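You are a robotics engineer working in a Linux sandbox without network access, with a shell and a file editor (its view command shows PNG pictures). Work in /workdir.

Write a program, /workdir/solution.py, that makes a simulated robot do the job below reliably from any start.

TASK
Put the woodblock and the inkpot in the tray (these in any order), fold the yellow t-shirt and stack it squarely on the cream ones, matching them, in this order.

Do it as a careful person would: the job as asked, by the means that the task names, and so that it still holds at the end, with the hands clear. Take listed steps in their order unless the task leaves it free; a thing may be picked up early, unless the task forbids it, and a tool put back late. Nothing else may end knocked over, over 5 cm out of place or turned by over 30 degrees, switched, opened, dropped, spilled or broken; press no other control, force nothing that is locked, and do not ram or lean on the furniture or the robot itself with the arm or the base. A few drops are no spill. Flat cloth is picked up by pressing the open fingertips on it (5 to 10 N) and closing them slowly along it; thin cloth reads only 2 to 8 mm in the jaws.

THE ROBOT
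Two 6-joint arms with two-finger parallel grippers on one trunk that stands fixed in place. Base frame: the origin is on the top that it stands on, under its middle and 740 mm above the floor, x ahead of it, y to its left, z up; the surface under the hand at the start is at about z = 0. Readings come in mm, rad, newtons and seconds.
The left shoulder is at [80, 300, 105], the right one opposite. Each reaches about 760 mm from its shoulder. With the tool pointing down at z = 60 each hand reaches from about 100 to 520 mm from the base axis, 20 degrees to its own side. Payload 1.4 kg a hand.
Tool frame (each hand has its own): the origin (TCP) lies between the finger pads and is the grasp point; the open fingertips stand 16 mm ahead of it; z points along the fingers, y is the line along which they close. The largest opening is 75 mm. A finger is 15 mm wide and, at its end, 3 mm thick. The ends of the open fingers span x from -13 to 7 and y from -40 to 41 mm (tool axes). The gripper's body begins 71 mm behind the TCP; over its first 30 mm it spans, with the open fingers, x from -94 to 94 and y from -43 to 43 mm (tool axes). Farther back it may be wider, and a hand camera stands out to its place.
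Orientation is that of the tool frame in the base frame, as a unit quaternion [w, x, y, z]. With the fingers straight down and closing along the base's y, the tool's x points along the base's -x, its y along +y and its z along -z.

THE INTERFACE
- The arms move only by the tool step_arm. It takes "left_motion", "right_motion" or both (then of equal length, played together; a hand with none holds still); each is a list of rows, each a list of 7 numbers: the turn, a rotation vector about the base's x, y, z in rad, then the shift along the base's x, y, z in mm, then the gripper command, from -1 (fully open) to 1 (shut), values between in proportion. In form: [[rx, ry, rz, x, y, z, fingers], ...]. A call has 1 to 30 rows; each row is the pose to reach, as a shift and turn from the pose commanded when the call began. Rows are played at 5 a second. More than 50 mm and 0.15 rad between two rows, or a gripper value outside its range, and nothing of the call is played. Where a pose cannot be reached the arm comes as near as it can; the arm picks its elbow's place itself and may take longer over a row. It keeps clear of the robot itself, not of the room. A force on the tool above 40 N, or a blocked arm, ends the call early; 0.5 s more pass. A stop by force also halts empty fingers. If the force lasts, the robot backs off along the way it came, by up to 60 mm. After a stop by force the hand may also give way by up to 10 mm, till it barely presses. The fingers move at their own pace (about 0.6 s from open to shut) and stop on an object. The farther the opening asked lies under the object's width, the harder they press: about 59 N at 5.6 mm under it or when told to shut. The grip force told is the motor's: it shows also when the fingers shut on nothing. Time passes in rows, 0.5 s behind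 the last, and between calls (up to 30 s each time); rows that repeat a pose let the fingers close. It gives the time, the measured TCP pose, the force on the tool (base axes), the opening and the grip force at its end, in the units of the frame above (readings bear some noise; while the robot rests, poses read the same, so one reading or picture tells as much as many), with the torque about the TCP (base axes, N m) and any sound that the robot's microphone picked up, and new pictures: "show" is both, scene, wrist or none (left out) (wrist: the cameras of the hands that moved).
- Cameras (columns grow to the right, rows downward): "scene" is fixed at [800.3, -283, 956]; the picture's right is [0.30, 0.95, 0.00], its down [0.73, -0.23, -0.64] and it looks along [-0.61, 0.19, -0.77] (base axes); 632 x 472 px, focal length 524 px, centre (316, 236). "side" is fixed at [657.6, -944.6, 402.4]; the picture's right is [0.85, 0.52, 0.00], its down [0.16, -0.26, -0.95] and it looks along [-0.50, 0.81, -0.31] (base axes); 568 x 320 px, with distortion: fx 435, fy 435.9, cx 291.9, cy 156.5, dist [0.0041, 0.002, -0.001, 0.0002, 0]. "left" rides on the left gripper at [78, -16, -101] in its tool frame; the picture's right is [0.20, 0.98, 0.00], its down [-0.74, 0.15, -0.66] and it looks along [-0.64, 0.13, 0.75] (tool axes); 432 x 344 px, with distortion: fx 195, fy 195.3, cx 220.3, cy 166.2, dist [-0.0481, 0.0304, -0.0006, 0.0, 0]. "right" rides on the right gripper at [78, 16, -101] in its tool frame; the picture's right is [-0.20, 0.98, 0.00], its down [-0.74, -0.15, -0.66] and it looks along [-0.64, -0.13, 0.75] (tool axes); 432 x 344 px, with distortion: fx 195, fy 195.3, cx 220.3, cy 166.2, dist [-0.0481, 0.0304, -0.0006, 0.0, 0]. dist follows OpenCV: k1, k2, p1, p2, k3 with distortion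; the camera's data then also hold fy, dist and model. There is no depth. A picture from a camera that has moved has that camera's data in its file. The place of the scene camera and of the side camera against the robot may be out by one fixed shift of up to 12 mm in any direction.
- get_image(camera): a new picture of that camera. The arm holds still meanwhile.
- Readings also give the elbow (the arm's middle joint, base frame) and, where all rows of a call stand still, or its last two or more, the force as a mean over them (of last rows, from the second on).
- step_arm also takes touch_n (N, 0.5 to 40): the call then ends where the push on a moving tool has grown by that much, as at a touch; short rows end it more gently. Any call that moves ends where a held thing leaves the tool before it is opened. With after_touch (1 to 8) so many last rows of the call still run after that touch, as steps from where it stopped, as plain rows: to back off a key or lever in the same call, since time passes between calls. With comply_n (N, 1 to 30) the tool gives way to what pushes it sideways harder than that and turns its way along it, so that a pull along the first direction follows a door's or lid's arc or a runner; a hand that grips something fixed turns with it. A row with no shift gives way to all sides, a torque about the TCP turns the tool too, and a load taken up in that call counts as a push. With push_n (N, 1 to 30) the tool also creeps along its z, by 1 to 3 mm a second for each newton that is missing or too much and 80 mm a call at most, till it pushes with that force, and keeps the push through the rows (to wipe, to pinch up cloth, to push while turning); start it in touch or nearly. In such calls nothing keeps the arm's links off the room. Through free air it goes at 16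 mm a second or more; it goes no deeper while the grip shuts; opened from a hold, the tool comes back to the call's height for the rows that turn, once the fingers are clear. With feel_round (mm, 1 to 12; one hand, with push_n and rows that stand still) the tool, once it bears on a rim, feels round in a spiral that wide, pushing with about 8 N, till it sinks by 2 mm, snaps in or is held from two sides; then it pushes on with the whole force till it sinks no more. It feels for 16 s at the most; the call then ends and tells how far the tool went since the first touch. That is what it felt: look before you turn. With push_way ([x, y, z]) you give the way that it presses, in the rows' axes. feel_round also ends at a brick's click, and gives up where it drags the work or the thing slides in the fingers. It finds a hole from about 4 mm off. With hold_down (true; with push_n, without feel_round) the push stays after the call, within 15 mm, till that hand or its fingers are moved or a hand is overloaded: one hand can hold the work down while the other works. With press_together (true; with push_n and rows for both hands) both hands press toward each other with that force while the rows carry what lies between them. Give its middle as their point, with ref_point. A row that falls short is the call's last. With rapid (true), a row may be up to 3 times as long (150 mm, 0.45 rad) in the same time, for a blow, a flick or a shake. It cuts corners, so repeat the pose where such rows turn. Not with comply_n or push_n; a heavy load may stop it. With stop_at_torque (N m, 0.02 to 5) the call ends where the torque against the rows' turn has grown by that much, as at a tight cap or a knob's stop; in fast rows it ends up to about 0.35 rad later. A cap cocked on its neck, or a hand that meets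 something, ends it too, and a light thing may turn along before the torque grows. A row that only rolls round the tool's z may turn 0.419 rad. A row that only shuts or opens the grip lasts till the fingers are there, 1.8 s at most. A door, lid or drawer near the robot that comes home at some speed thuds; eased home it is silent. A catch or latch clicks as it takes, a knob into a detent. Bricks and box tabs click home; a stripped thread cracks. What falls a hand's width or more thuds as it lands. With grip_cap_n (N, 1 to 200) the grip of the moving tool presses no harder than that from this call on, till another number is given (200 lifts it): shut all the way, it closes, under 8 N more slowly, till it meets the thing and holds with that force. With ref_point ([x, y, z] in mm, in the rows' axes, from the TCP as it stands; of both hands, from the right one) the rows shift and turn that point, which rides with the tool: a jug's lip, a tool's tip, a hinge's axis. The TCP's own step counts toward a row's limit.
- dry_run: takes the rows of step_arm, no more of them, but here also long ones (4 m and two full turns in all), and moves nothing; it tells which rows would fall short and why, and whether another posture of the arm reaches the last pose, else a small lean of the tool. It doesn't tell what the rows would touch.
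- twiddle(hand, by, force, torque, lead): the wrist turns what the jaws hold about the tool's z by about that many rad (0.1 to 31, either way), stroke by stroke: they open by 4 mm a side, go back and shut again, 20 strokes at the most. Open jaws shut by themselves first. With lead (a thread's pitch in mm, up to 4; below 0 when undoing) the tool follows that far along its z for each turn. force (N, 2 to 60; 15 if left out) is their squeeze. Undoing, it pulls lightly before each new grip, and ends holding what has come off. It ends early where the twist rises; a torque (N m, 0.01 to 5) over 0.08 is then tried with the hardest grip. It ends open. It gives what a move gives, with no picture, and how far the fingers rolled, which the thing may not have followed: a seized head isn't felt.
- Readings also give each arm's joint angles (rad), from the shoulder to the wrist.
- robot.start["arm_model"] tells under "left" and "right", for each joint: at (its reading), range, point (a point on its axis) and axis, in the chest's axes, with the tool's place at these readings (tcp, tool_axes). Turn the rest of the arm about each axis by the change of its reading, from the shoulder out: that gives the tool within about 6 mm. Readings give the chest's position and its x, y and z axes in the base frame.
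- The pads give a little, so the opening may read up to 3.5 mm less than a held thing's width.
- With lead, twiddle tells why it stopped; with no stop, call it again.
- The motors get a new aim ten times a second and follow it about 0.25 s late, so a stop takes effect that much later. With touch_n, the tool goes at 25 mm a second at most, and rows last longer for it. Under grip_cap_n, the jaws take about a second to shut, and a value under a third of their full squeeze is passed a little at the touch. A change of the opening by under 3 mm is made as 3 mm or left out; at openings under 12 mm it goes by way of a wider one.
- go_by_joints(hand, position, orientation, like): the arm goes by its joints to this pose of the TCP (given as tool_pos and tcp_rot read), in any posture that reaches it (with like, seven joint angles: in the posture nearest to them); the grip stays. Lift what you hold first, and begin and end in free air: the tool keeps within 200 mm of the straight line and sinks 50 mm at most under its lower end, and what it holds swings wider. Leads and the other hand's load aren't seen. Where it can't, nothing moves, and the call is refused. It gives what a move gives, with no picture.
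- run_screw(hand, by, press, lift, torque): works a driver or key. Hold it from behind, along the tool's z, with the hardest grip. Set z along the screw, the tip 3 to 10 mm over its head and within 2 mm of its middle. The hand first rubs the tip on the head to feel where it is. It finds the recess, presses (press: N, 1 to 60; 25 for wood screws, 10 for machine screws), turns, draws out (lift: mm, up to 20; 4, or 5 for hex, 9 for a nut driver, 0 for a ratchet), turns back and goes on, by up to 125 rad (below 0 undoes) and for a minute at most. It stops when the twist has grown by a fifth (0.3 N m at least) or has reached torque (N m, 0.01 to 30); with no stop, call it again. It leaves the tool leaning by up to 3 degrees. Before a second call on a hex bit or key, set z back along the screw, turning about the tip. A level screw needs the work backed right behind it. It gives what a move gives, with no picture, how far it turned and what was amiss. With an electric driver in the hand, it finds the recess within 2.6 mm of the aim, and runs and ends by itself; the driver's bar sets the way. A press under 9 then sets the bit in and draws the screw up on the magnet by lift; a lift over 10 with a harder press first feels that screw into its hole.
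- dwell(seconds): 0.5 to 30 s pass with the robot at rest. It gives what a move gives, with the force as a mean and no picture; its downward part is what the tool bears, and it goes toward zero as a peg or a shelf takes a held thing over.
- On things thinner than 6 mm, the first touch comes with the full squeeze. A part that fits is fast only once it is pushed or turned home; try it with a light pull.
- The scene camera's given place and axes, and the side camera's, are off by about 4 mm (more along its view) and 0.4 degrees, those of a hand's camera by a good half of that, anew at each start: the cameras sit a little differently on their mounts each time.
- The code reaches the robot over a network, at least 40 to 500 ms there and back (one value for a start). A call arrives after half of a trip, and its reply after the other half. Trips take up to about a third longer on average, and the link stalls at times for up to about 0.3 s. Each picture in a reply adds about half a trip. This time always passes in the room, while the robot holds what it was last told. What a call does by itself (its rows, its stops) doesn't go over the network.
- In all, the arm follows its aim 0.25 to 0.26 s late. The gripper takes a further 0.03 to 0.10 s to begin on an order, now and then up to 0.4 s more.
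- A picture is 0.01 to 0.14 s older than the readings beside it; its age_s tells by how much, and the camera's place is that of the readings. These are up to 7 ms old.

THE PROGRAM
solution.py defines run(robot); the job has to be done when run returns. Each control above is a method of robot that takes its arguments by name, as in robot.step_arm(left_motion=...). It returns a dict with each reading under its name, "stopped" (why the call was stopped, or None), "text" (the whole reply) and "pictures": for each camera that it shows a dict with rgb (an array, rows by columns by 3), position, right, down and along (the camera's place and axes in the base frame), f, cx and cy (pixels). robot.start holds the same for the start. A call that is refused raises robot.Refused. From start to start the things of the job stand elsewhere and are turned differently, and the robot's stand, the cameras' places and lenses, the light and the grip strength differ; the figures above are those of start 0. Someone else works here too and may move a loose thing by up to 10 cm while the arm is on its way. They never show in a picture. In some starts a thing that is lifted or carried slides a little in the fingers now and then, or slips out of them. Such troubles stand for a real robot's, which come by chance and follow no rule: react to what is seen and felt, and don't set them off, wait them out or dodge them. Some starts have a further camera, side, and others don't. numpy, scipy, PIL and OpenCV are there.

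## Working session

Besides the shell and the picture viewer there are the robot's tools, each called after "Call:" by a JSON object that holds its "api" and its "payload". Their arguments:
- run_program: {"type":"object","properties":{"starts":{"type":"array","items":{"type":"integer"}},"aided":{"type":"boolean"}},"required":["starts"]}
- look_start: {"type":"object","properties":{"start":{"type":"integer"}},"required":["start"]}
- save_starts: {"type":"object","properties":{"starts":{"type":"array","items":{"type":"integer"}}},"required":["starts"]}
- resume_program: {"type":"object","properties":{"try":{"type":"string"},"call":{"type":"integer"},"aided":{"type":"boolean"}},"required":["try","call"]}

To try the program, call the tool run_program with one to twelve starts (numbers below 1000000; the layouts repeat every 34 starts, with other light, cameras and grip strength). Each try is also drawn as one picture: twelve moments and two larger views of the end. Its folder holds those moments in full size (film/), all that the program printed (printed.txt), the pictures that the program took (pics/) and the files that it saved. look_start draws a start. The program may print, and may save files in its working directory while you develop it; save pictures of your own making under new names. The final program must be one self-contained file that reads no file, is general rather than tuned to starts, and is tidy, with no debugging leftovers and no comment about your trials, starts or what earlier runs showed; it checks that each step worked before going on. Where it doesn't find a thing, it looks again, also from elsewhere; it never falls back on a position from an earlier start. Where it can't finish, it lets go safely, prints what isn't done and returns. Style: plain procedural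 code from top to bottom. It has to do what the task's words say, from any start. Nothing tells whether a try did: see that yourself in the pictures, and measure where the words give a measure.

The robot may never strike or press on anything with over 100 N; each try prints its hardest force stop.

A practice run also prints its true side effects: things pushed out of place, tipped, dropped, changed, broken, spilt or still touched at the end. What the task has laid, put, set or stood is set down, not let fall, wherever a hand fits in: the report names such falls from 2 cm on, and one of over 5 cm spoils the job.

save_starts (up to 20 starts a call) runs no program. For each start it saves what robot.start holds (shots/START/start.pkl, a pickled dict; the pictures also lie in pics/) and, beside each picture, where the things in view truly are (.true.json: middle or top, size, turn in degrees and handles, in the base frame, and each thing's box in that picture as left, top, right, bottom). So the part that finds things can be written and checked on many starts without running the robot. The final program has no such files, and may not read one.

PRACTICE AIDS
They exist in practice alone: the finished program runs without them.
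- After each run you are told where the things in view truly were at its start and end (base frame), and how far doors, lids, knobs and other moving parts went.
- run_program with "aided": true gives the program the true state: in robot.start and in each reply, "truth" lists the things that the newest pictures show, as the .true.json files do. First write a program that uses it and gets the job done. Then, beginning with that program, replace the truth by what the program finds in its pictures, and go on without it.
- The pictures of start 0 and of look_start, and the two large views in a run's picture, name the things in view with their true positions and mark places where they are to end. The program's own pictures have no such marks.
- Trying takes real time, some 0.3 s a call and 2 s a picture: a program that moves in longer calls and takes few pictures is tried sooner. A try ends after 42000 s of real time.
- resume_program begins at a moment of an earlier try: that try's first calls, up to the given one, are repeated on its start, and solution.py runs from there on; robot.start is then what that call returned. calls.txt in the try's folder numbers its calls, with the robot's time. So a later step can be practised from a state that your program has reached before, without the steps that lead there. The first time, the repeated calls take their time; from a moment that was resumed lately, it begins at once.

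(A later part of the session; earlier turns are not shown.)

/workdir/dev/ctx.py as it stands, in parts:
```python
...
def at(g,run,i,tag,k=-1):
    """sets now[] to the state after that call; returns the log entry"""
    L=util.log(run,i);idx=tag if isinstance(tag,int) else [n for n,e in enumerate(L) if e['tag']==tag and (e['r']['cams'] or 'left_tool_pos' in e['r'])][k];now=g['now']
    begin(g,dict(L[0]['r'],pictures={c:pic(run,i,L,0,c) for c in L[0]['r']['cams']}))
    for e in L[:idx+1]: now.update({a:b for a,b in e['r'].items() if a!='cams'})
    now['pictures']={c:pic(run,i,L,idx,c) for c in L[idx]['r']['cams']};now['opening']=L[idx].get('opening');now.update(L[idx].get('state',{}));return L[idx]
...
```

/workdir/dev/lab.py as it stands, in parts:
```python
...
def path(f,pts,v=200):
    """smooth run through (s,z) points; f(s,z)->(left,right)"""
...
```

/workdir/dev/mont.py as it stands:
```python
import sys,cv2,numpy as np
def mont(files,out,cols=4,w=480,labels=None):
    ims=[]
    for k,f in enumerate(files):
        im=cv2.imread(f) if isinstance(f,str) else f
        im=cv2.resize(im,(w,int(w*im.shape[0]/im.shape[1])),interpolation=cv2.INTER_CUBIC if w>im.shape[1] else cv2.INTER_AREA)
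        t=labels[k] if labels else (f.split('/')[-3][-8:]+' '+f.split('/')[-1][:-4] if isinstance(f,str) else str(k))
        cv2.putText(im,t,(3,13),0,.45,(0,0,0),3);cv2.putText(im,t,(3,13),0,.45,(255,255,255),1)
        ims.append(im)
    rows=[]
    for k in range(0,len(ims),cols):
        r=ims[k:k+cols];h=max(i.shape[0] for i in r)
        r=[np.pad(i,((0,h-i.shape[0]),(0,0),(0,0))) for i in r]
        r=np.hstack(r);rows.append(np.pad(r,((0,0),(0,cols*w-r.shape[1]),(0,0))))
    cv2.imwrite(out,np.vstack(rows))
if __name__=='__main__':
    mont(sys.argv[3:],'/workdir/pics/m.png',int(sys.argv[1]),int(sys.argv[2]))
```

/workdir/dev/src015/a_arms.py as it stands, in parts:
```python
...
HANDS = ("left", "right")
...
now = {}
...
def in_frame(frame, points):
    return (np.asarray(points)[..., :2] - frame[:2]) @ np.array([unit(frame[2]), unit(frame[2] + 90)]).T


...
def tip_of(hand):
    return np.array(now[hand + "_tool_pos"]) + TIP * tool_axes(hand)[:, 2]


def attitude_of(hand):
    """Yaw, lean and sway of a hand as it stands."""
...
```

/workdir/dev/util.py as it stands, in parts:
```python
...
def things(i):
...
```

```bash
cd /workdir; cat dev/moved.py dev/t10.py dev/t18.py dev/fin.py; python3 dev/moved.py 15 239 246 248 267 257 261 242 251
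```

```text
"""moved.py run ids: at which calls the tray, board, creams moved"""
import sys;sys.path.insert(0,'/workdir/dev')
from ctx import *
np.set_printoptions(precision=0,suppress=True,linewidth=200,legacy='1.25')
for i in map(int,sys.argv[2:]):
    L=util.log(int(sys.argv[1]),i);P={}
    for k,e in enumerate(L):
        for x in e['r'].get('truth') or []:
            n=x['name']
            if 'centre' not in x or n[:3] in('yel','ink','woo'): continue
            if n.startswith('folded'): n='cream%d'%(x['centre'][2]>30)
            p=np.array([*x['centre'][:2],x.get('yaw',0)])
            if n in P and abs(p-P[n][0]).max()>2.5: print(i,n,'calls',P[n][1],k,e['tag'],p-P[n][0])
            P[n]=(p,k)
"""per start: after the drag, hang, halved (with the pinch points), side hang, laid"""
import sys;sys.path.insert(0,'/workdir/dev')
from t9 import *
ims=[];labs=[]
for spec in sys.argv[2:]:
    i,k=map(int,(spec+':0').split(':')[:2]);L=util.log(run,i);T0=None
    n=[n for n,e in enumerate(L) if any(x[0]=='lengths' for x in e.get('notes',[]))][k];col=[x for x in L[n]['notes'] if x[0]=='lengths'][0][2]
    hov=max(m for m in range(n) if L[m]['tag']=='take_shoulders.hover');c1=[x for e in L[:hov] for x in e.get('notes',[]) if x[0]=='collar1'][-1][2]
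    lift=min(m for m in range(hov,n) if L[m]['tag'] in('lay_down.carry','halve.carry'));at(g,run,i,lift-1);tips=[tip_of(h) for h in HANDS]
    at(g,run,i,max(m for m in range(hov) if 'scene' in L[m]['r']['cams']));im,px=top(look('scene'),placed(c1,90,0),220,4);line(im,px,c1,(0,0,255))
    for t in tips: cv2.circle(im,tuple(px(t)),3,(255,0,255),-1)
    ims.append(im);labs.append(str(i))
    at(g,run,i,lift);P=(tip_of('left')+tip_of('right'))/2-[0,0,200];ims.append(util.crop(now['pictures']['scene'],P,560,N));labs.append('')
    f=min([m for m in range(n,len(L)) if L[m]['tag']=='fold_sides.carry'] or [len(L)-1]);at(g,run,i,f-1);tips=[tip_of(h) for h in HANDS];w=[now[h+'_grip_width'] for h in HANDS]
    at(g,run,i,n);im,px=top(look('scene'),placed(col,110,0),220,tips[0][2]+5);line(im,px,col,(0,0,255))
    for t in tips: cv2.circle(im,tuple(px(t)),3,(255,0,255),-1)
    ims.append(im);labs.append('halved %.1f %.1f'%tuple(w))
    at(g,run,i,f);P=(tip_of('left')+tip_of('right'))/2-[0,0,160]
    ims.append(util.crop(now['pictures']['scene'],P,480,N) if 'scene' in now['pictures'] else im*0);labs.append('')
    m=[m for m in range(f,len(L)) if 'scene' in L[m]['r']['cams'] and L[m]['tag'].startswith(('flaws','straighten'))]
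    if m:
        T0=pose([x for e in L[:m[0]+1] for x in e['r'].get('truth') or [] if x['name'].startswith('folded') and x['centre'][2]>30][-1]);at(g,run,i,m[0]);im,px=top(look('scene'),T0,160,66);cv2.polylines(im,[px(np.array([placed(T0,*q) for q in SQUARE*[229,189]]))],True,(0,0,255),1)
    ims.append(im);labs.append('')
mont(ims,'/workdir/pics/m.png',5,320,labs)
"""zoomed raw crops: t18.py run tag:cam:k[:x0:y0:w:h],... ids"""
import sys;sys.path.insert(0,'/workdir/dev')
from ctx import *
import os
run=int(sys.argv[1]);specs=[s.split(':') for s in sys.argv[2].split(',')];ims=[];labs=[]
for i in map(int,sys.argv[3:]):
    L=util.log(run,i)
    for tag,cam,k,*box in specs:
        idx=[n for n,e in enumerate(L) if e['tag']==tag and cam in e['r']['cams']]
        try:
            n=idx[int(k)];p=pic(run,i,L,n,cam);im=p['rgb'][...,::-1].copy()
            if len(box)==4: x,y,w,h=map(int,box);im=im[y:y+h,x:x+w]
            if len(box)==1:
                y=[util.yel(e) for e in L[:n+1] if util.yel(e)][-1];im=util.crop(p,y['centre'],int(box[0]),480)
            if len(box)==2:
                y=[util.yel(e) for e in L[:n+1] if util.yel(e)][-1];im=util.crop(p,y['centre'],int(box[0]),480);h=int(240*int(box[1])/int(box[0]));im=im[240-h:240+h]
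            im=np.clip(255*(im/255.)**.8,0,255).astype(np.uint8);ims.append(im);labs.append('%d %d %s %s'%(i,n,tag[-14:],cam))
        except IndexError:
            if not os.environ.get('SKIP'): ims.append(np.zeros((100,432,3),np.uint8));labs.append('')
mont(ims,'/workdir/pics/m.png',int(os.environ.get('C',len(specs))),int(os.environ.get('W',432)),labs)
"""fin.py run ids(:k): scene crop, side crop, two wrist views of the finished stack"""
import sys;sys.path.insert(0,'/workdir/dev')
from ctx import *
run=int(sys.argv[1]);ims=[];labs=[]
for spec in sys.argv[2:]:
    i,k=map(int,(spec+':0').split(':')[:2]);L=util.log(run,i);P=[*util.things(i)['cream1']['centre'][:2],55]
    ends=[n for n,e in enumerate(L) if any(x[0]=='end' for x in e.get('notes',[]))];n=ends[k]
    sc=max(m for m in range(n+1) if 'scene' in L[m]['r']['cams']);ims.append(util.crop(pic(run,i,L,sc,'scene'),P,360,400));labs.append('%d'%i)
    if 'side' in L[n]['r']['cams']: ims.append(util.crop(pic(run,i,L,n,'side'),P,360,400))
    else: ims.append(np.zeros((400,400,3),np.uint8))
    labs.append('')
    for m in [m for m in range(n+1,len(L)) if 'left' in L[m]['r']['cams']][:2]:
        ims.append(pic(run,i,L,m,'left')['rgb'][...,::-1].copy());labs.append(L[m]['tag'])
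mont(ims,'/workdir/pics/m.png',4,400,labs)
239 stock board calls 19 20 bring_near.push_board [ -47. -141.   -1.]
239 cream1 calls 19 20 bring_near.push_board [ -47. -142.   -1.]
239 cream0 calls 19 20 bring_near.push_board [ -47. -143.   -1.]
239 tray calls 19 20 bring_near.push_board [ -46. -139.   -1.]
239 stock board calls 45 46 bring_near.push_board [-23. -75.   0.]
239 cream1 calls 45 46 bring_near.push_board [-23. -75.   0.]
239 cream0 calls 45 46 bring_near.push_board [-23. -75.  -1.]
239 tray calls 45 46 bring_near.push_board [-22. -70.   0.]
239 stock board calls 77 78 slide_board.push_board [ 55. 128.  12.]
239 tray calls 77 78 slide_board.push_board [45. 94. 12.]
239 cream0 calls 77 78 slide_board.push_board [ 86. 197. -10.]
239 cream1 calls 77 78 slide_board.push_board [ 87. 202. -11.]
239 stock board calls 82 83 slide_board.push_board [ 25. 100. -11.]
239 tray calls 82 83 slide_board.push_board [ 30. 123. -11.]
239 cream0 calls 82 83 slide_board.push_board [ 34.  84. -11.]
239 cream1 calls 82 83 slide_board.push_board [ 33.  81. -11.]
246 stock board calls 19 20 bring_near.push_board [ -12. -123.    1.]
246 cream1 calls 19 20 bring_near.push_board [ -13. -121.    2.]
246 cream0 calls 19 20 bring_near.push_board [ -15. -122.    1.]
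246 tray calls 19 20 bring_near.push_board [ -13. -126.    1.]
246 stock board calls 24 25 bring_near.push_board [-1. 10. -1.]
246 cream0 calls 24 25 bring_near.push_board [ 1. 10.  0.]
246 cream1 calls 24 25 bring_near.push_board [ 0. 10. -1.]
246 tray calls 24 25 bring_near.push_board [-1. 12. -1.]
246 stock board calls 50 51 bring_near.push_board [ -14. -192.    5.]
246 cream1 calls 50 51 bring_near.push_board [ -15. -187.    5.]
246 cream0 calls 50 51 bring_near.push_board [ -16. -191.    5.]
246 tray calls 50 51 bring_near.push_board [ -13. -204.    5.]
246 stock board calls 55 56 bring_near.push_board [-12.  27.  -2.]
246 cream0 calls 55 56 bring_near.push_board [-13.  26.  -3.]
246 cream1 calls 55 56 bring_near.push_board [-12.  24.  -2.]
246 tray calls 55 56 bring_near.push_board [-13.  32.  -2.]
246 stock board calls 86 87 slide_board.push_board [ 29. 194.  -3.]
246 cream0 calls 86 87 slide_board.push_board [ 31. 194.  -3.]
246 cream1 calls 86 87 slide_board.push_board [ 29. 191.  -3.]
246 tray calls 86 87 slide_board.push_board [ 28. 189.  -2.]
246 stock board calls 91 92 slide_board.push_board [ 3. 93. -2.]
246 cream0 calls 91 92 slide_board.push_board [ 4. 92. -2.]
246 cream1 calls 91 92 slide_board.push_board [ 3. 90. -2.]
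246 tray calls 91 92 slide_board.push_board [ 3. 97. -2.]
248 stock board calls 23 24 bring_near.push_board [  18. -132.   11.]
248 cream1 calls 23 24 bring_near.push_board [  14. -119.   13.]
248 cream0 calls 23 24 bring_near.push_board [  16. -116.   13.]
248 tray calls 23 24 bring_near.push_board [  23. -158.   12.]
248 stock board calls 28 29 bring_near.push_board [-10.   9.  -2.]
248 tray calls 28 29 bring_near.push_board [-12.  15.  -3.]
248 cream0 calls 28 29 bring_near.push_board [-9.  4. -3.]
248 cream1 calls 28 29 bring_near.push_board [-9.  5. -3.]
248 stock board calls 48 49 slide_board.push_board [-11. 108.  -5.]
248 cream0 calls 48 49 slide_board.push_board [-11. 101.  -5.]
248 cream1 calls 48 49 slide_board.push_board [-10. 104.  -4.]
248 tray calls 48 49 slide_board.push_board [-14. 118.  -5.]
267 stock board calls 19 20 bring_near.push_board [   7. -259.    0.]
267 tray calls 19 20 bring_near.push_board [   7. -258.    0.]
267 cream0 calls 19 20 bring_near.push_board [   8. -259.   -1.]
267 cream1 calls 19 20 bring_near.push_board [   8. -260.   -1.]
267 stock board calls 45 46 bring_near.push_board [ -25. -146.   -3.]
267 cream0 calls 45 46 bring_near.push_board [ -23. -147.   -3.]
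267 cream1 calls 45 46 bring_near.push_board [ -26. -153.   -2.]
267 tray calls 45 46 bring_near.push_board [ -25. -139.   -3.]
267 stock board calls 75 76 slide_board.push_board [ 21. 245.   2.]
267 cream0 calls 75 76 slide_board.push_board [ 20. 245.   2.]
267 cream1 calls 75 76 slide_board.push_board [ 21. 247.   2.]
267 tray calls 75 76 slide_board.push_board [ 21. 241.   1.]
267 stock board calls 80 81 slide_board.push_board [ -2. 172.   1.]
267 cream0 calls 80 81 slide_board.push_board [ -2. 173.   0.]
267 cream1 calls 80 81 slide_board.push_board [ -2. 173.   0.]
267 tray calls 80 81 slide_board.push_board [ -2. 171.   1.]
257 stock board calls 19 20 bring_near.push_board [ -18. -172.    4.]
257 cream1 calls 19 20 bring_near.push_board [ -17. -167.    5.]
257 cream0 calls 19 20 bring_near.push_board [ -17. -172.    4.]
257 tray calls 19 20 bring_near.push_board [ -19. -182.    4.]
257 stock board calls 24 25 bring_near.push_board [-1. 11. -1.]
257 cream0 calls 24 25 bring_near.push_board [-2. 11. -1.]
257 cream1 calls 24 25 bring_near.push_board [-2.  9. -2.]
257 tray calls 24 25 bring_near.push_board [-1. 14. -1.]
257 stock board calls 44 45 slide_board.push_board [ 12. 143.   0.]
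257 cream0 calls 44 45 slide_board.push_board [ 12. 143.   0.]
257 cream1 calls 44 45 slide_board.push_board [ 12. 143.   0.]
257 tray calls 44 45 slide_board.push_board [ 12. 144.   0.]
257 stock board calls 49 50 slide_board.push_board [ 1. 16. -2.]
257 cream0 calls 49 50 slide_board.push_board [ 1. 16. -2.]
257 cream1 calls 49 50 slide_board.push_board [ 1. 15. -1.]
257 tray calls 49 50 slide_board.push_board [ 1. 20. -2.]
261 stock board calls 19 20 bring_near.push_board [ -14. -117.    5.]
261 cream1 calls 19 20 bring_near.push_board [ -14. -112.    4.]
261 cream0 calls 19 20 bring_near.push_board [ -14. -116.    5.]
261 tray calls 19 20 bring_near.push_board [ -15. -128.    5.]
261 stock board calls 24 25 bring_near.push_board [-1. 26. -4.]
261 cream0 calls 24 25 bring_near.push_board [ 0. 25. -3.]
261 cream1 calls 24 25 bring_near.push_board [ 0. 22. -3.]
261 tray calls 24 25 bring_near.push_board [ 0. 33. -4.]
261 stock board calls 76 77 slide_board.push_board [16. 97. -2.]
261 cream0 calls 76 77 slide_board.push_board [17. 95. -2.]
261 cream1 calls 76 77 slide_board.push_board [17. 94. -2.]
261 tray calls 76 77 slide_board.push_board [ 17. 100.  -2.]
242 stock board calls 19 20 bring_near.push_board [ -2. -50.   2.]
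242 cream1 calls 19 20 bring_near.push_board [ -2. -47.   2.]
242 cream0 calls 19 20 bring_near.push_board [ -2. -49.   2.]
242 tray calls 19 20 bring_near.push_board [ -2. -54.   2.]
242 stock board calls 24 25 bring_near.push_board [ 0. 32. -1.]
242 cream0 calls 24 25 bring_near.push_board [ 1. 32. -1.]
242 cream1 calls 24 25 bring_near.push_board [ 1. 31. -1.]
242 tray calls 24 25 bring_near.push_board [ 0. 33. -1.]
242 stock board calls 82 83 slide_board.push_board [ 9. 18. -5.]
242 cream0 calls 82 83 slide_board.push_board [10. 17. -5.]
242 cream1 calls 82 83 slide_board.push_board [ 9. 13. -5.]
242 tray calls 82 83 slide_board.push_board [10. 29. -5.]
```

```bash
cd /workdir; cat dev/ctx.py; cat > dev/t27.py <<'E'
"""pushes: start/end tip in the board's frame"""
import sys;sys.path.insert(0,'/workdir/dev')
from ctx import *
np.set_printoptions(precision=0,suppress=True,linewidth=200,legacy='1.25')
run=int(sys.argv[1])
for i in map(int,sys.argv[2:]):
    L=util.log(run,i);B=None
    for k,e in enumerate(L):
        B0=B
        for x in e['r'].get('truth') or []:
            if x['name']=='stock board': B=np.array([*x['centre'][:2],(x['yaw']+45)%90-45])
        if 'push_board' in e['tag'] and e['args'].get('push_n'):
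            h=[h for h in HANDS if h+'_motion' in e['args']][0]
            at(g,run,i,k-1);a=tip_of(h);aa=np.array(attitude_of(h));m=np.array(e['args'][h+'_motion'])[:,3:6]
            at(g,run,i,k);b=tip_of(h)
            print(i,k,h,'att',aa,np.array(attitude_of(h)),'start',in_frame(B0,a),'%.0f'%a[2],'far cmd',in_frame(B,a+m[np.linalg.norm(m,axis=1).argmax()]),'end cmd',in_frame(B,a+m[-1]),'end',in_frame(B,b),'%.0f'%b[2],'yaw %.0f %.0f'%(B0[2],B[2]),np.array(now[h+'_force']),now['stopped'])
E
python3 dev/t27.py 15 239 246 248 267 257 261 242; python3 -c "
import sys;sys.path.insert(0,'dev');import util
for k,v in util.things(1).items(): print(k,v)"
```

```text
"""the program's functions, with the readings of a logged call"""
import sys;sys.path.insert(0,'/workdir/dev');import util,numpy as np,cv2,glob
from mont import mont
def prog(f='/workdir/solution.py'):
    g={};exec(compile(open(f).read(),f,'exec'),g);return g
def parts(*ns):
    g={};exec(compile(''.join(open(f).read() for n in ns for f in glob.glob('/workdir/src/%s_*.py'%n)),'parts','exec'),g);return g
def begin(g,s):
    now=g['now'];now.clear();now.update(s);now['opening']={'left':75.,'right':75.};now['scene']=s['pictures']['scene']
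    if 'table_hues' in g: now['table']={c:g['table_hues'](s['pictures'][c]) for c in('scene','left','right')};now['scene shift']=np.zeros(3)
def pic(run,i,L,n,cam):
    fs=sorted(glob.glob(f'/workdir/runs/{run:03d}_start{i}/pics/*_{cam}.png'));k=sum(cam in e['r']['cams'] for e in L[:n])
    return dict(L[n]['r']['cams'][cam],rgb=cv2.imread(fs[k])[...,::-1].copy())
def at(g,run,i,tag,k=-1):
    """sets now[] to the state after that call; returns the log entry"""
    L=util.log(run,i);idx=tag if isinstance(tag,int) else [n for n,e in enumerate(L) if e['tag']==tag and (e['r']['cams'] or 'left_tool_pos' in e['r'])][k];now=g['now']
    begin(g,dict(L[0]['r'],pictures={c:pic(run,i,L,0,c) for c in L[0]['r']['cams']}))
    for e in L[:idx+1]: now.update({a:b for a,b in e['r'].items() if a!='cams'})
    now['pictures']={c:pic(run,i,L,idx,c) for c in L[idx]['r']['cams']};now['opening']=L[idx].get('opening');now.update(L[idx].get('state',{}));return L[idx]
def pose(x,k=90): return np.array([*x['centre'][:2],x['yaw']%180-k])
woodblock {'name': 'woodblock', 'centre': [525.0, 487.0, 10.0], 'size': [48.0, 36.0, 20.0], 'yaw': -99.0, 'tilt': 0, 'foot_top_z': [0.0, 20.0], 'box': [292, 408, 318, 442]}
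traytop {'name': 'tray', 'top': [247.0, 291.0, 10.0], 'size': [170.0, 76.0], 'yaw': 71.0}
inkpot {'name': 'inkpot', 'centre': [369.0, 470.0, 20.0], 'size': [42.0, 42.0, 40.0], 'yaw': -79.0, 'tilt': 0, 'foot_top_z': [0.0, 40.0], 'box': [355, 360, 376, 388]}
yellow t-shirt {'name': 'yellow t-shirt', 'centre': [354.0, -316.0, 32.0], 'corners': [[457.0, -362.0, 4.0], [301.0, -200.0, 9.0], [254.0, -276.0, 2.0], [430.0, -411.0, 4.0]], 'top_z': 111.0, 'own_corners': [[433.0, -307.0, 1.0], [361.0, -319.0, 1.0], [300.0, -219.0, 1.0], [413.0, -390.0, 1.0]], 'lies_open': 0.2, 'neck': [270.0, -297.0, 5.0], 'box': [184, 145, 255, 198]}
address label {'name': 'address label', 'centre': [265.0, 915.0, 75.0], 'size': [76.0, 114.0, 0.0], 'yaw': 90.0, 'tilt': 0, 'foot_top_z': [75.0, 76.0]}
purple block {'name': 'purple block', 'centre': [400.0, 855.0, 12.0], 'size': [72.0, 54.0, 23.0], 'yaw': -178.0, 'tilt': 0, 'foot_top_z': [0.0, 23.0]}
label feeder {'name': 'label feeder', 'centre': [239.0, 915.0, 38.0], 'size': [120.0, 118.0, 75.0], 'yaw': 90.0, 'tilt': 0, 'foot_top_z': [0.0, 75.0]}
tray {'name': 'tray', 'centre': [247.0, 291.0, 17.0], 'size': [180.0, 85.0, 22.0], 'yaw': 71.0, 'tilt': 0, 'foot_top_z': [6.0, 28.0], 'box': [335, 258, 391, 326]}
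stock board {'name': 'stock board', 'centre': [370.0, 249.0, 3.0], 'size': [220.0, 360.0, 6.0], 'yaw': 71.0, 'tilt': 0, 'foot_top_z': [0.0, 6.0], 'box': [229, 257, 397, 362]}
cream1 {'name': 'folded cream t-shirt', 'centre': [431.0, 231.0, 37.0], 'size': [189.0, 229.0, 21.0], 'yaw': 72.0, 'tilt': 0, 'foot_top_z': [27.0, 48.0], 'box': [232, 266, 334, 344]}
cream0 {'name': 'folded cream t-shirt', 'centre': [425.0, 232.0, 16.0], 'size': [189.0, 229.0, 21.0], 'yaw': 71.0, 'tilt': 0, 'foot_top_z': [4.0, 28.0], 'box': [241, 280, 334, 347]}Traceback (most recent call last):
  File "/workdir/dev/t27.py", line 13, in <module>
    h=[h for h in HANDS if h+'_motion' in e['args']][0]
                  ^^^^^
NameError: name 'HANDS' is not defined
```

```bash
cd /workdir; C=4 W=480 python3 dev/t18.py 15 slide_board.push_board:right:0,slide_board.push_board:scene:0:400,slide_board.push_board:right:1,flaws.clear_view:scene:0:400 239 246 267 261 2>&1 | tail -3
```

```text
(no output)
```

View /workdir/pics/m.png

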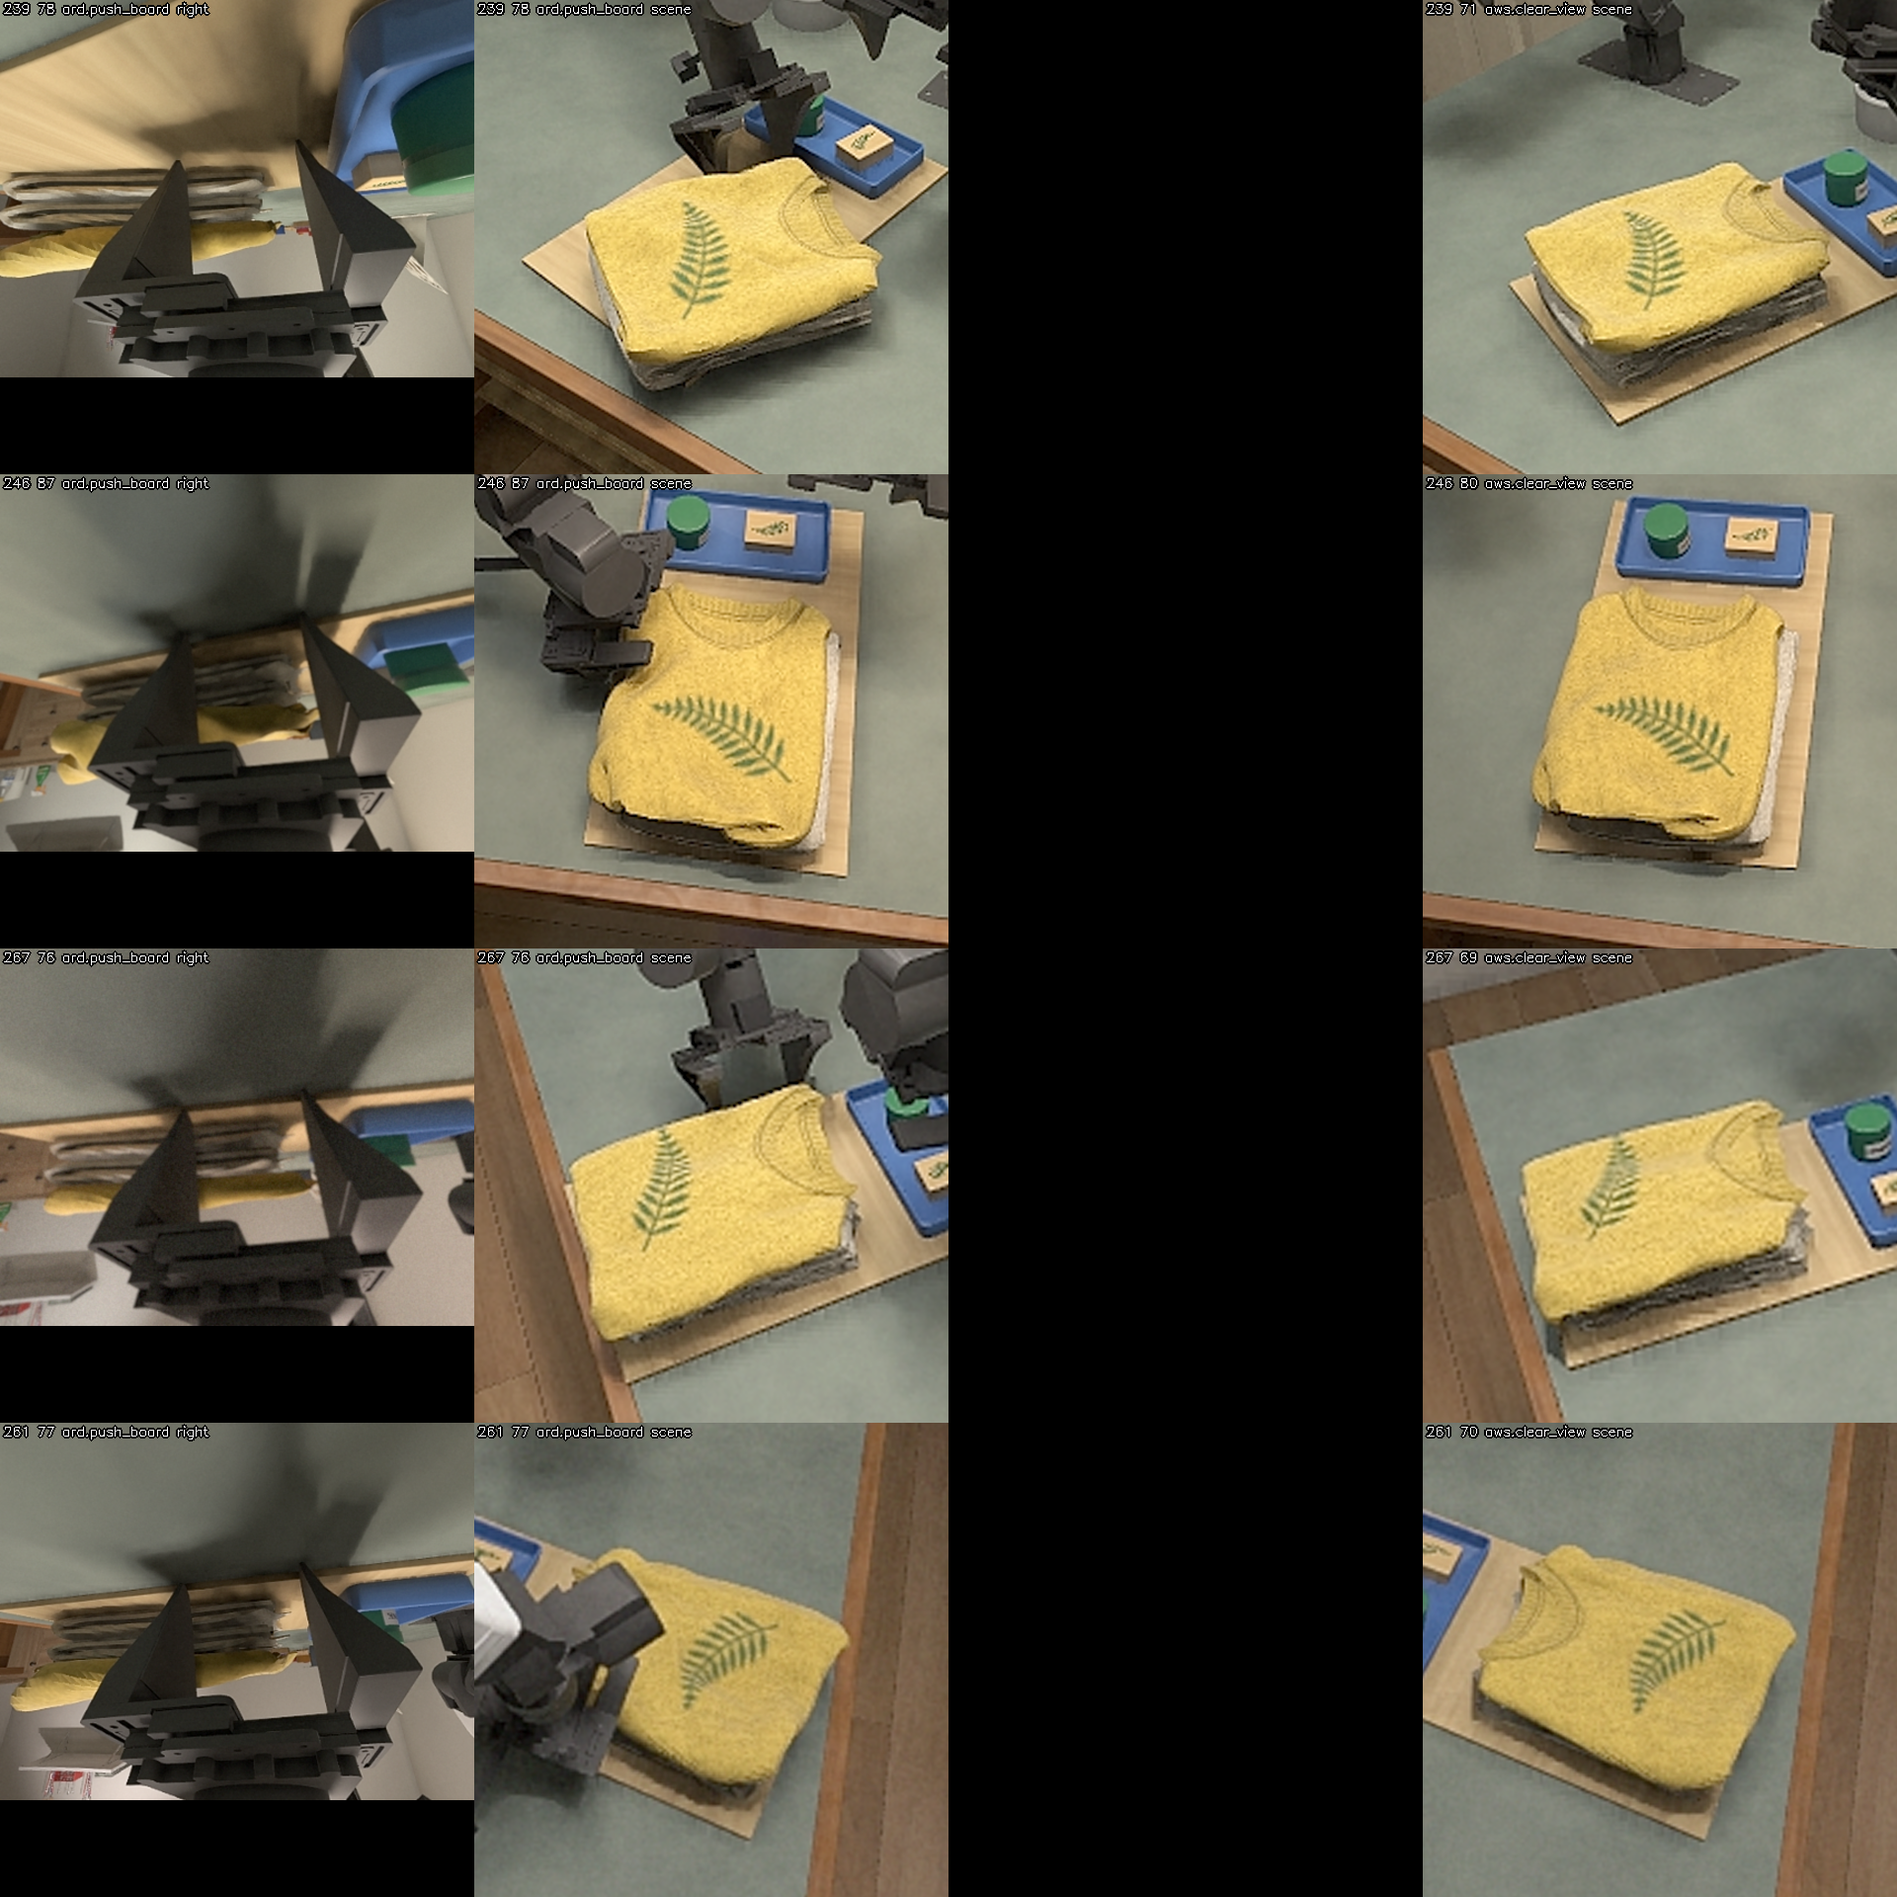

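```bash
cd /workdir; sed -i 's/^run=int(sys.argv\[1\])$/run=int(sys.argv[1]);g=prog();globals().update({k:v for k,v in g.items() if k not in("run","at","pose")})/' dev/t27.py; python3 dev/t27.py 15 239 246 248 267 257 261 242
```

```text
239 20 left att [ 71. -10.  -0.] [ 71. -12.  -1.] start [  1. 182.] 16 far cmd [ 22. 110.] end cmd [ 22. 138.] end [ 22. 125.] 1 yaw -19 -20 [-3. -2.  2.] None
239 46 left att [ 70. -20.  -0.] [ 70. -21.  -1.] start [-11. 163.] 10 far cmd [ -2. 102.] end cmd [ -2. 130.] end [ -1. 124.] 4 yaw -20 -20 [-2. -2.  2.] None
239 78 right att [71. 30.  0.] [71. 32. -1.] start [ -11. -153.] 7 far cmd [-27.  -6.] end cmd [-33. -33.] end [-28. -25.] 13 yaw -20 -8 [2. 4. 2.] None
239 83 left att [-109.  -10.    1.] [-110.  -12.    1.] start [ -14. -165.] 11 far cmd [ -17. -114.] end cmd [ -17. -142.] end [ -19. -129.] 2 yaw -8 -19 [-0.  3.  3.] None
246 20 left att [ 90. -19.  -0.] [ 91. -22.  -1.] start [  6. 154.] 12 far cmd [ -0. 111.] end cmd [  0. 139.] end [ -1. 130.] 5 yaw 0 1 [-2. -2.  2.] None
246 25 right att [90. 30. -0.] [90. 33. -1.] start [   2. -168.] 12 far cmd [ -1. -95.] end cmd [  -1. -123.] end [   1. -111.] 9 yaw 1 0 [1. 2. 2.] None
246 51 left att [ 90. -20.  -0.] [ 90. -23.  -2.] start [-14. 157.] 11 far cmd [-22. 113.] end cmd [-19. 141.] end [-13. 129.] 8 yaw 0 5 [ 2. -1.  2.] None
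246 56 right att [-90. -20.   1.] [-89. -22.   3.] start [ -12. -162.] 9 far cmd [ -26. -111.] end cmd [ -27. -139.] end [ -16. -130.] 8 yaw 5 3 [1. 2. 4.] None
246 87 right att [90. 30. -0.] [89. 29. -1.] start [ -17. -162.] 9 far cmd [-11. -76.] end cmd [ -11. -104.] end [  -8. -109.] 9 yaw 3 0 [1. 1. 2.] None
246 92 left att [-90. -10.  -0.] [-90. -12.  -1.] start [ -17. -178.] 11 far cmd [  -4. -111.] end cmd [  -3. -139.] end [  -6. -127.] -1 yaw 0 -2 [-1.  2.  3.] None
248 24 left att [ 97. -20.  -1.] [ 98. -22.  -1.] start [-10. 146.] 12 far cmd [-33. 100.] end cmd [-27. 127.] end [-28. 118.] 6 yaw 8 19 [-1. -3.  1.] None
248 29 right att [97. 30. -1.] [98. 34. -5.] start [ -16. -175.] 10 far cmd [ -63. -106.] end cmd [ -68. -134.] end [ -49. -119.] 13 yaw 19 17 [2. 4. 3.] None
248 34 right att [97. 30. -0.] [98. 34. -5.] start [ -17. -173.] 9 far cmd [ -63. -106.] end cmd [ -68. -134.] end [ -45. -122.] 14 yaw 17 17 [2. 4. 3.] None
248 39 right att [97. 30. -0.] [98. 33. -5.] start [ -18. -174.] 10 far cmd [ -63. -106.] end cmd [ -68. -134.] end [ -46. -122.] 13 yaw 17 17 [3. 3. 3.] None
248 44 right att [97. 30. -0.] [98. 33. -5.] start [ -18. -175.] 9 far cmd [ -63. -106.] end cmd [ -68. -134.] end [ -46. -123.] 13 yaw 17 17 [2. 2. 2.] None
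248 49 left att [-83.  -9.   1.] [-83. -10.   1.] start [ -15. -172.] 16 far cmd [-16. -97.] end cmd [ -19. -125.] end [ -14. -118.] 3 yaw 17 12 [-2.  0.  0.] None
248 54 left att [-82. -19.   1.] [-83. -20.   1.] start [ -14. -177.] 14 far cmd [-16. -97.] end cmd [ -19. -125.] end [ -19. -122.] 5 yaw 12 12 [-1.  3.  1.] None
248 59 left att [-83. -19.   1.] [-83. -20.   1.] start [ -14. -179.] 11 far cmd [-16. -97.] end cmd [ -19. -125.] end [ -15. -120.] 5 yaw 12 12 [-1.  2.  0.] None
248 64 left att [-83. -20.   1.] [-82. -15.   3.] start [ -15. -178.] 10 far cmd [-16. -97.] end cmd [ -19. -125.] end [ -10. -139.] 6 yaw 12 12 [0. 0. 0.] stopped in row 9 (left hand): the force on the tool passed its limit at 40 N (the readings are from after the stop); the commanded pose is now the measured one
248 69 left att [-82. -19.   1.] [-82. -15.   3.] start [ -12. -177.] 11 far cmd [-16. -97.] end cmd [ -19. -125.] end [  -9. -130.] 6 yaw 12 12 [ 0.  1. -0.] stopped in row 9 (left hand): the force on the tool passed its limit at 40 N (the readings are from after the stop); the commanded pose is now the measured one
267 20 left att [ 92. -10.  -0.] [ 92. -11.  -2.] start [  2. 174.] 16 far cmd [-50. 114.] end cmd [-50. 142.] end [-45. 135.] 0 yaw 2 2 [-0. -2.  3.] None
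267 46 left att [-89.  30.  -0.] [-90.  33.   1.] start [  0. 159.] 8 far cmd [ -6. 104.] end cmd [ -7. 131.] end [  0. 117.] 7 yaw 2 -1 [ 1. -2.  3.] None
267 76 right att [92. 30. -0.] [93. 34. -2.] start [  -2. -159.] 10 far cmd [ -14. -105.] end cmd [ -13. -133.] end [  -7. -114.] 8 yaw -2 0 [1. 3. 4.] None
267 81 left att [-88. -10.   1.] [-87. -11.   2.] start [  -4. -164.] 15 far cmd [  -4. -111.] end cmd [  -3. -139.] end [   1. -127.] 2 yaw 0 1 [-1.  3.  3.] None
257 20 left att [ 85. -20.  -1.] [ 85. -22.  -2.] start [-11. 151.] 9 far cmd [-14. 114.] end cmd [-12. 142.] end [ -8. 132.] 5 yaw -5 -1 [ 0. -2.  2.] None
257 25 right att [85. 30.  0.] [86. 32. -1.] start [  -9. -169.] 11 far cmd [-25. -93.] end cmd [ -26. -121.] end [ -21. -113.] 12 yaw -1 -2 [2. 4. 2.] None
257 30 right att [84. 30. -0.] [85. 31. -1.] start [ -12. -169.] 11 far cmd [-25. -93.] end cmd [ -26. -121.] end [ -24. -115.] 13 yaw -2 -2 [0. 1. 1.] None
257 35 right att [84. 30. -0.] [86. 31. -1.] start [ -12. -170.] 11 far cmd [-25. -93.] end cmd [ -26. -121.] end [ -22. -114.] 12 yaw -2 -2 [-1.  0.  4.] None
257 40 right att [84. 30. -0.] [85. 31. -1.] start [ -13. -171.] 11 far cmd [-25. -93.] end cmd [ -26. -121.] end [ -21. -116.] 12 yaw -2 -2 [0. 2. 1.] None
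257 45 right att [84. 30.  0.] [85. 33. -1.] start [ -13. -170.] 11 far cmd [-11. -89.] end cmd [ -12. -117.] end [  -9. -104.] 16 yaw -2 -2 [2. 3. 2.] None
257 50 left att [-95.  -9.   1.] [-95. -11.  -0.] start [  -9. -173.] 15 far cmd [  -8. -106.] end cmd [  -8. -134.] end [ -11. -124.] 2 yaw -2 -4 [-1.  2.  1.] None
261 20 left att [ 81. -20.  -1.] [ 81. -22.  -1.] start [-18. 154.] 10 far cmd [-14. 112.] end cmd [-11. 140.] end [ -8. 131.] -0 yaw -9 -4 [ 0. -2.  3.] None
261 25 right att [81. 30.  0.] [81. 32. -1.] start [ -17. -166.] 9 far cmd [ -20. -110.] end cmd [ -21. -138.] end [ -17. -129.] 4 yaw -4 -8 [1. 1. 2.] None
261 77 right att [81. 30. -0.] [82. 33. -1.] start [ -13. -159.] 11 far cmd [ -15. -104.] end cmd [ -14. -132.] end [ -11. -120.] 6 yaw -8 -10 [2. 3. 1.] None
242 20 left att [ 88. -20.   0.] [ 88. -23.  -0.] start [  3. 154.] 9 far cmd [  4. 113.] end cmd [  4. 141.] end [  7. 130.] 9 yaw -3 -1 [ 1. -2.  3.] None
242 25 right att [-92. -20.   0.] [-92. -23.   0.] start [  10. -163.] 9 far cmd [   3. -115.] end cmd [   3. -143.] end [   6. -135.] -3 yaw -1 -2 [1. 2. 3.] None
242 83 right att [88. 30. -0.] [89. 32. -1.] start [ -14. -169.] 8 far cmd [ -13. -107.] end cmd [ -11. -135.] end [ -11. -126.] -2 yaw -2 -7 [-0.  3.  2.] None
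```

```bash
cd /workdir; C=3 W=632 python3 dev/t18.py 15 bring_near.push_board:scene:0,slide_board.push_board:scene:0,slide_board.push_board:scene:3,bring_near.push_board:left:0,slide_board.push_board:left:2,slide_board.push_board:left:11 248; tail -30 runs/015_start248/printed.txt; ls runs/015_start248
```

```text
STOP stow.pick_up None ['left hand out of reach, approached as far as the arm can: row 11 (row 11: the arm is stretched; short by 49.0 mm and 0.2']
STOP slide_board.push_board stopped in row 9 (left hand): the force on the tool passed its limit at 40 N (the readings are from after the stop); the commanded pose is now the measured one []
STOP slide_board.push_board stopped in row 9 (left hand): the force on the tool passed its limit at 40 N (the readings are from after the stop); the commanded pose is now the measured one []
Stopped: the board does not slide to its place. Not done: fold and stack the shirt.
calls.txt
film
film.png
log.pkl
pics
printed.txt
solution.py
```

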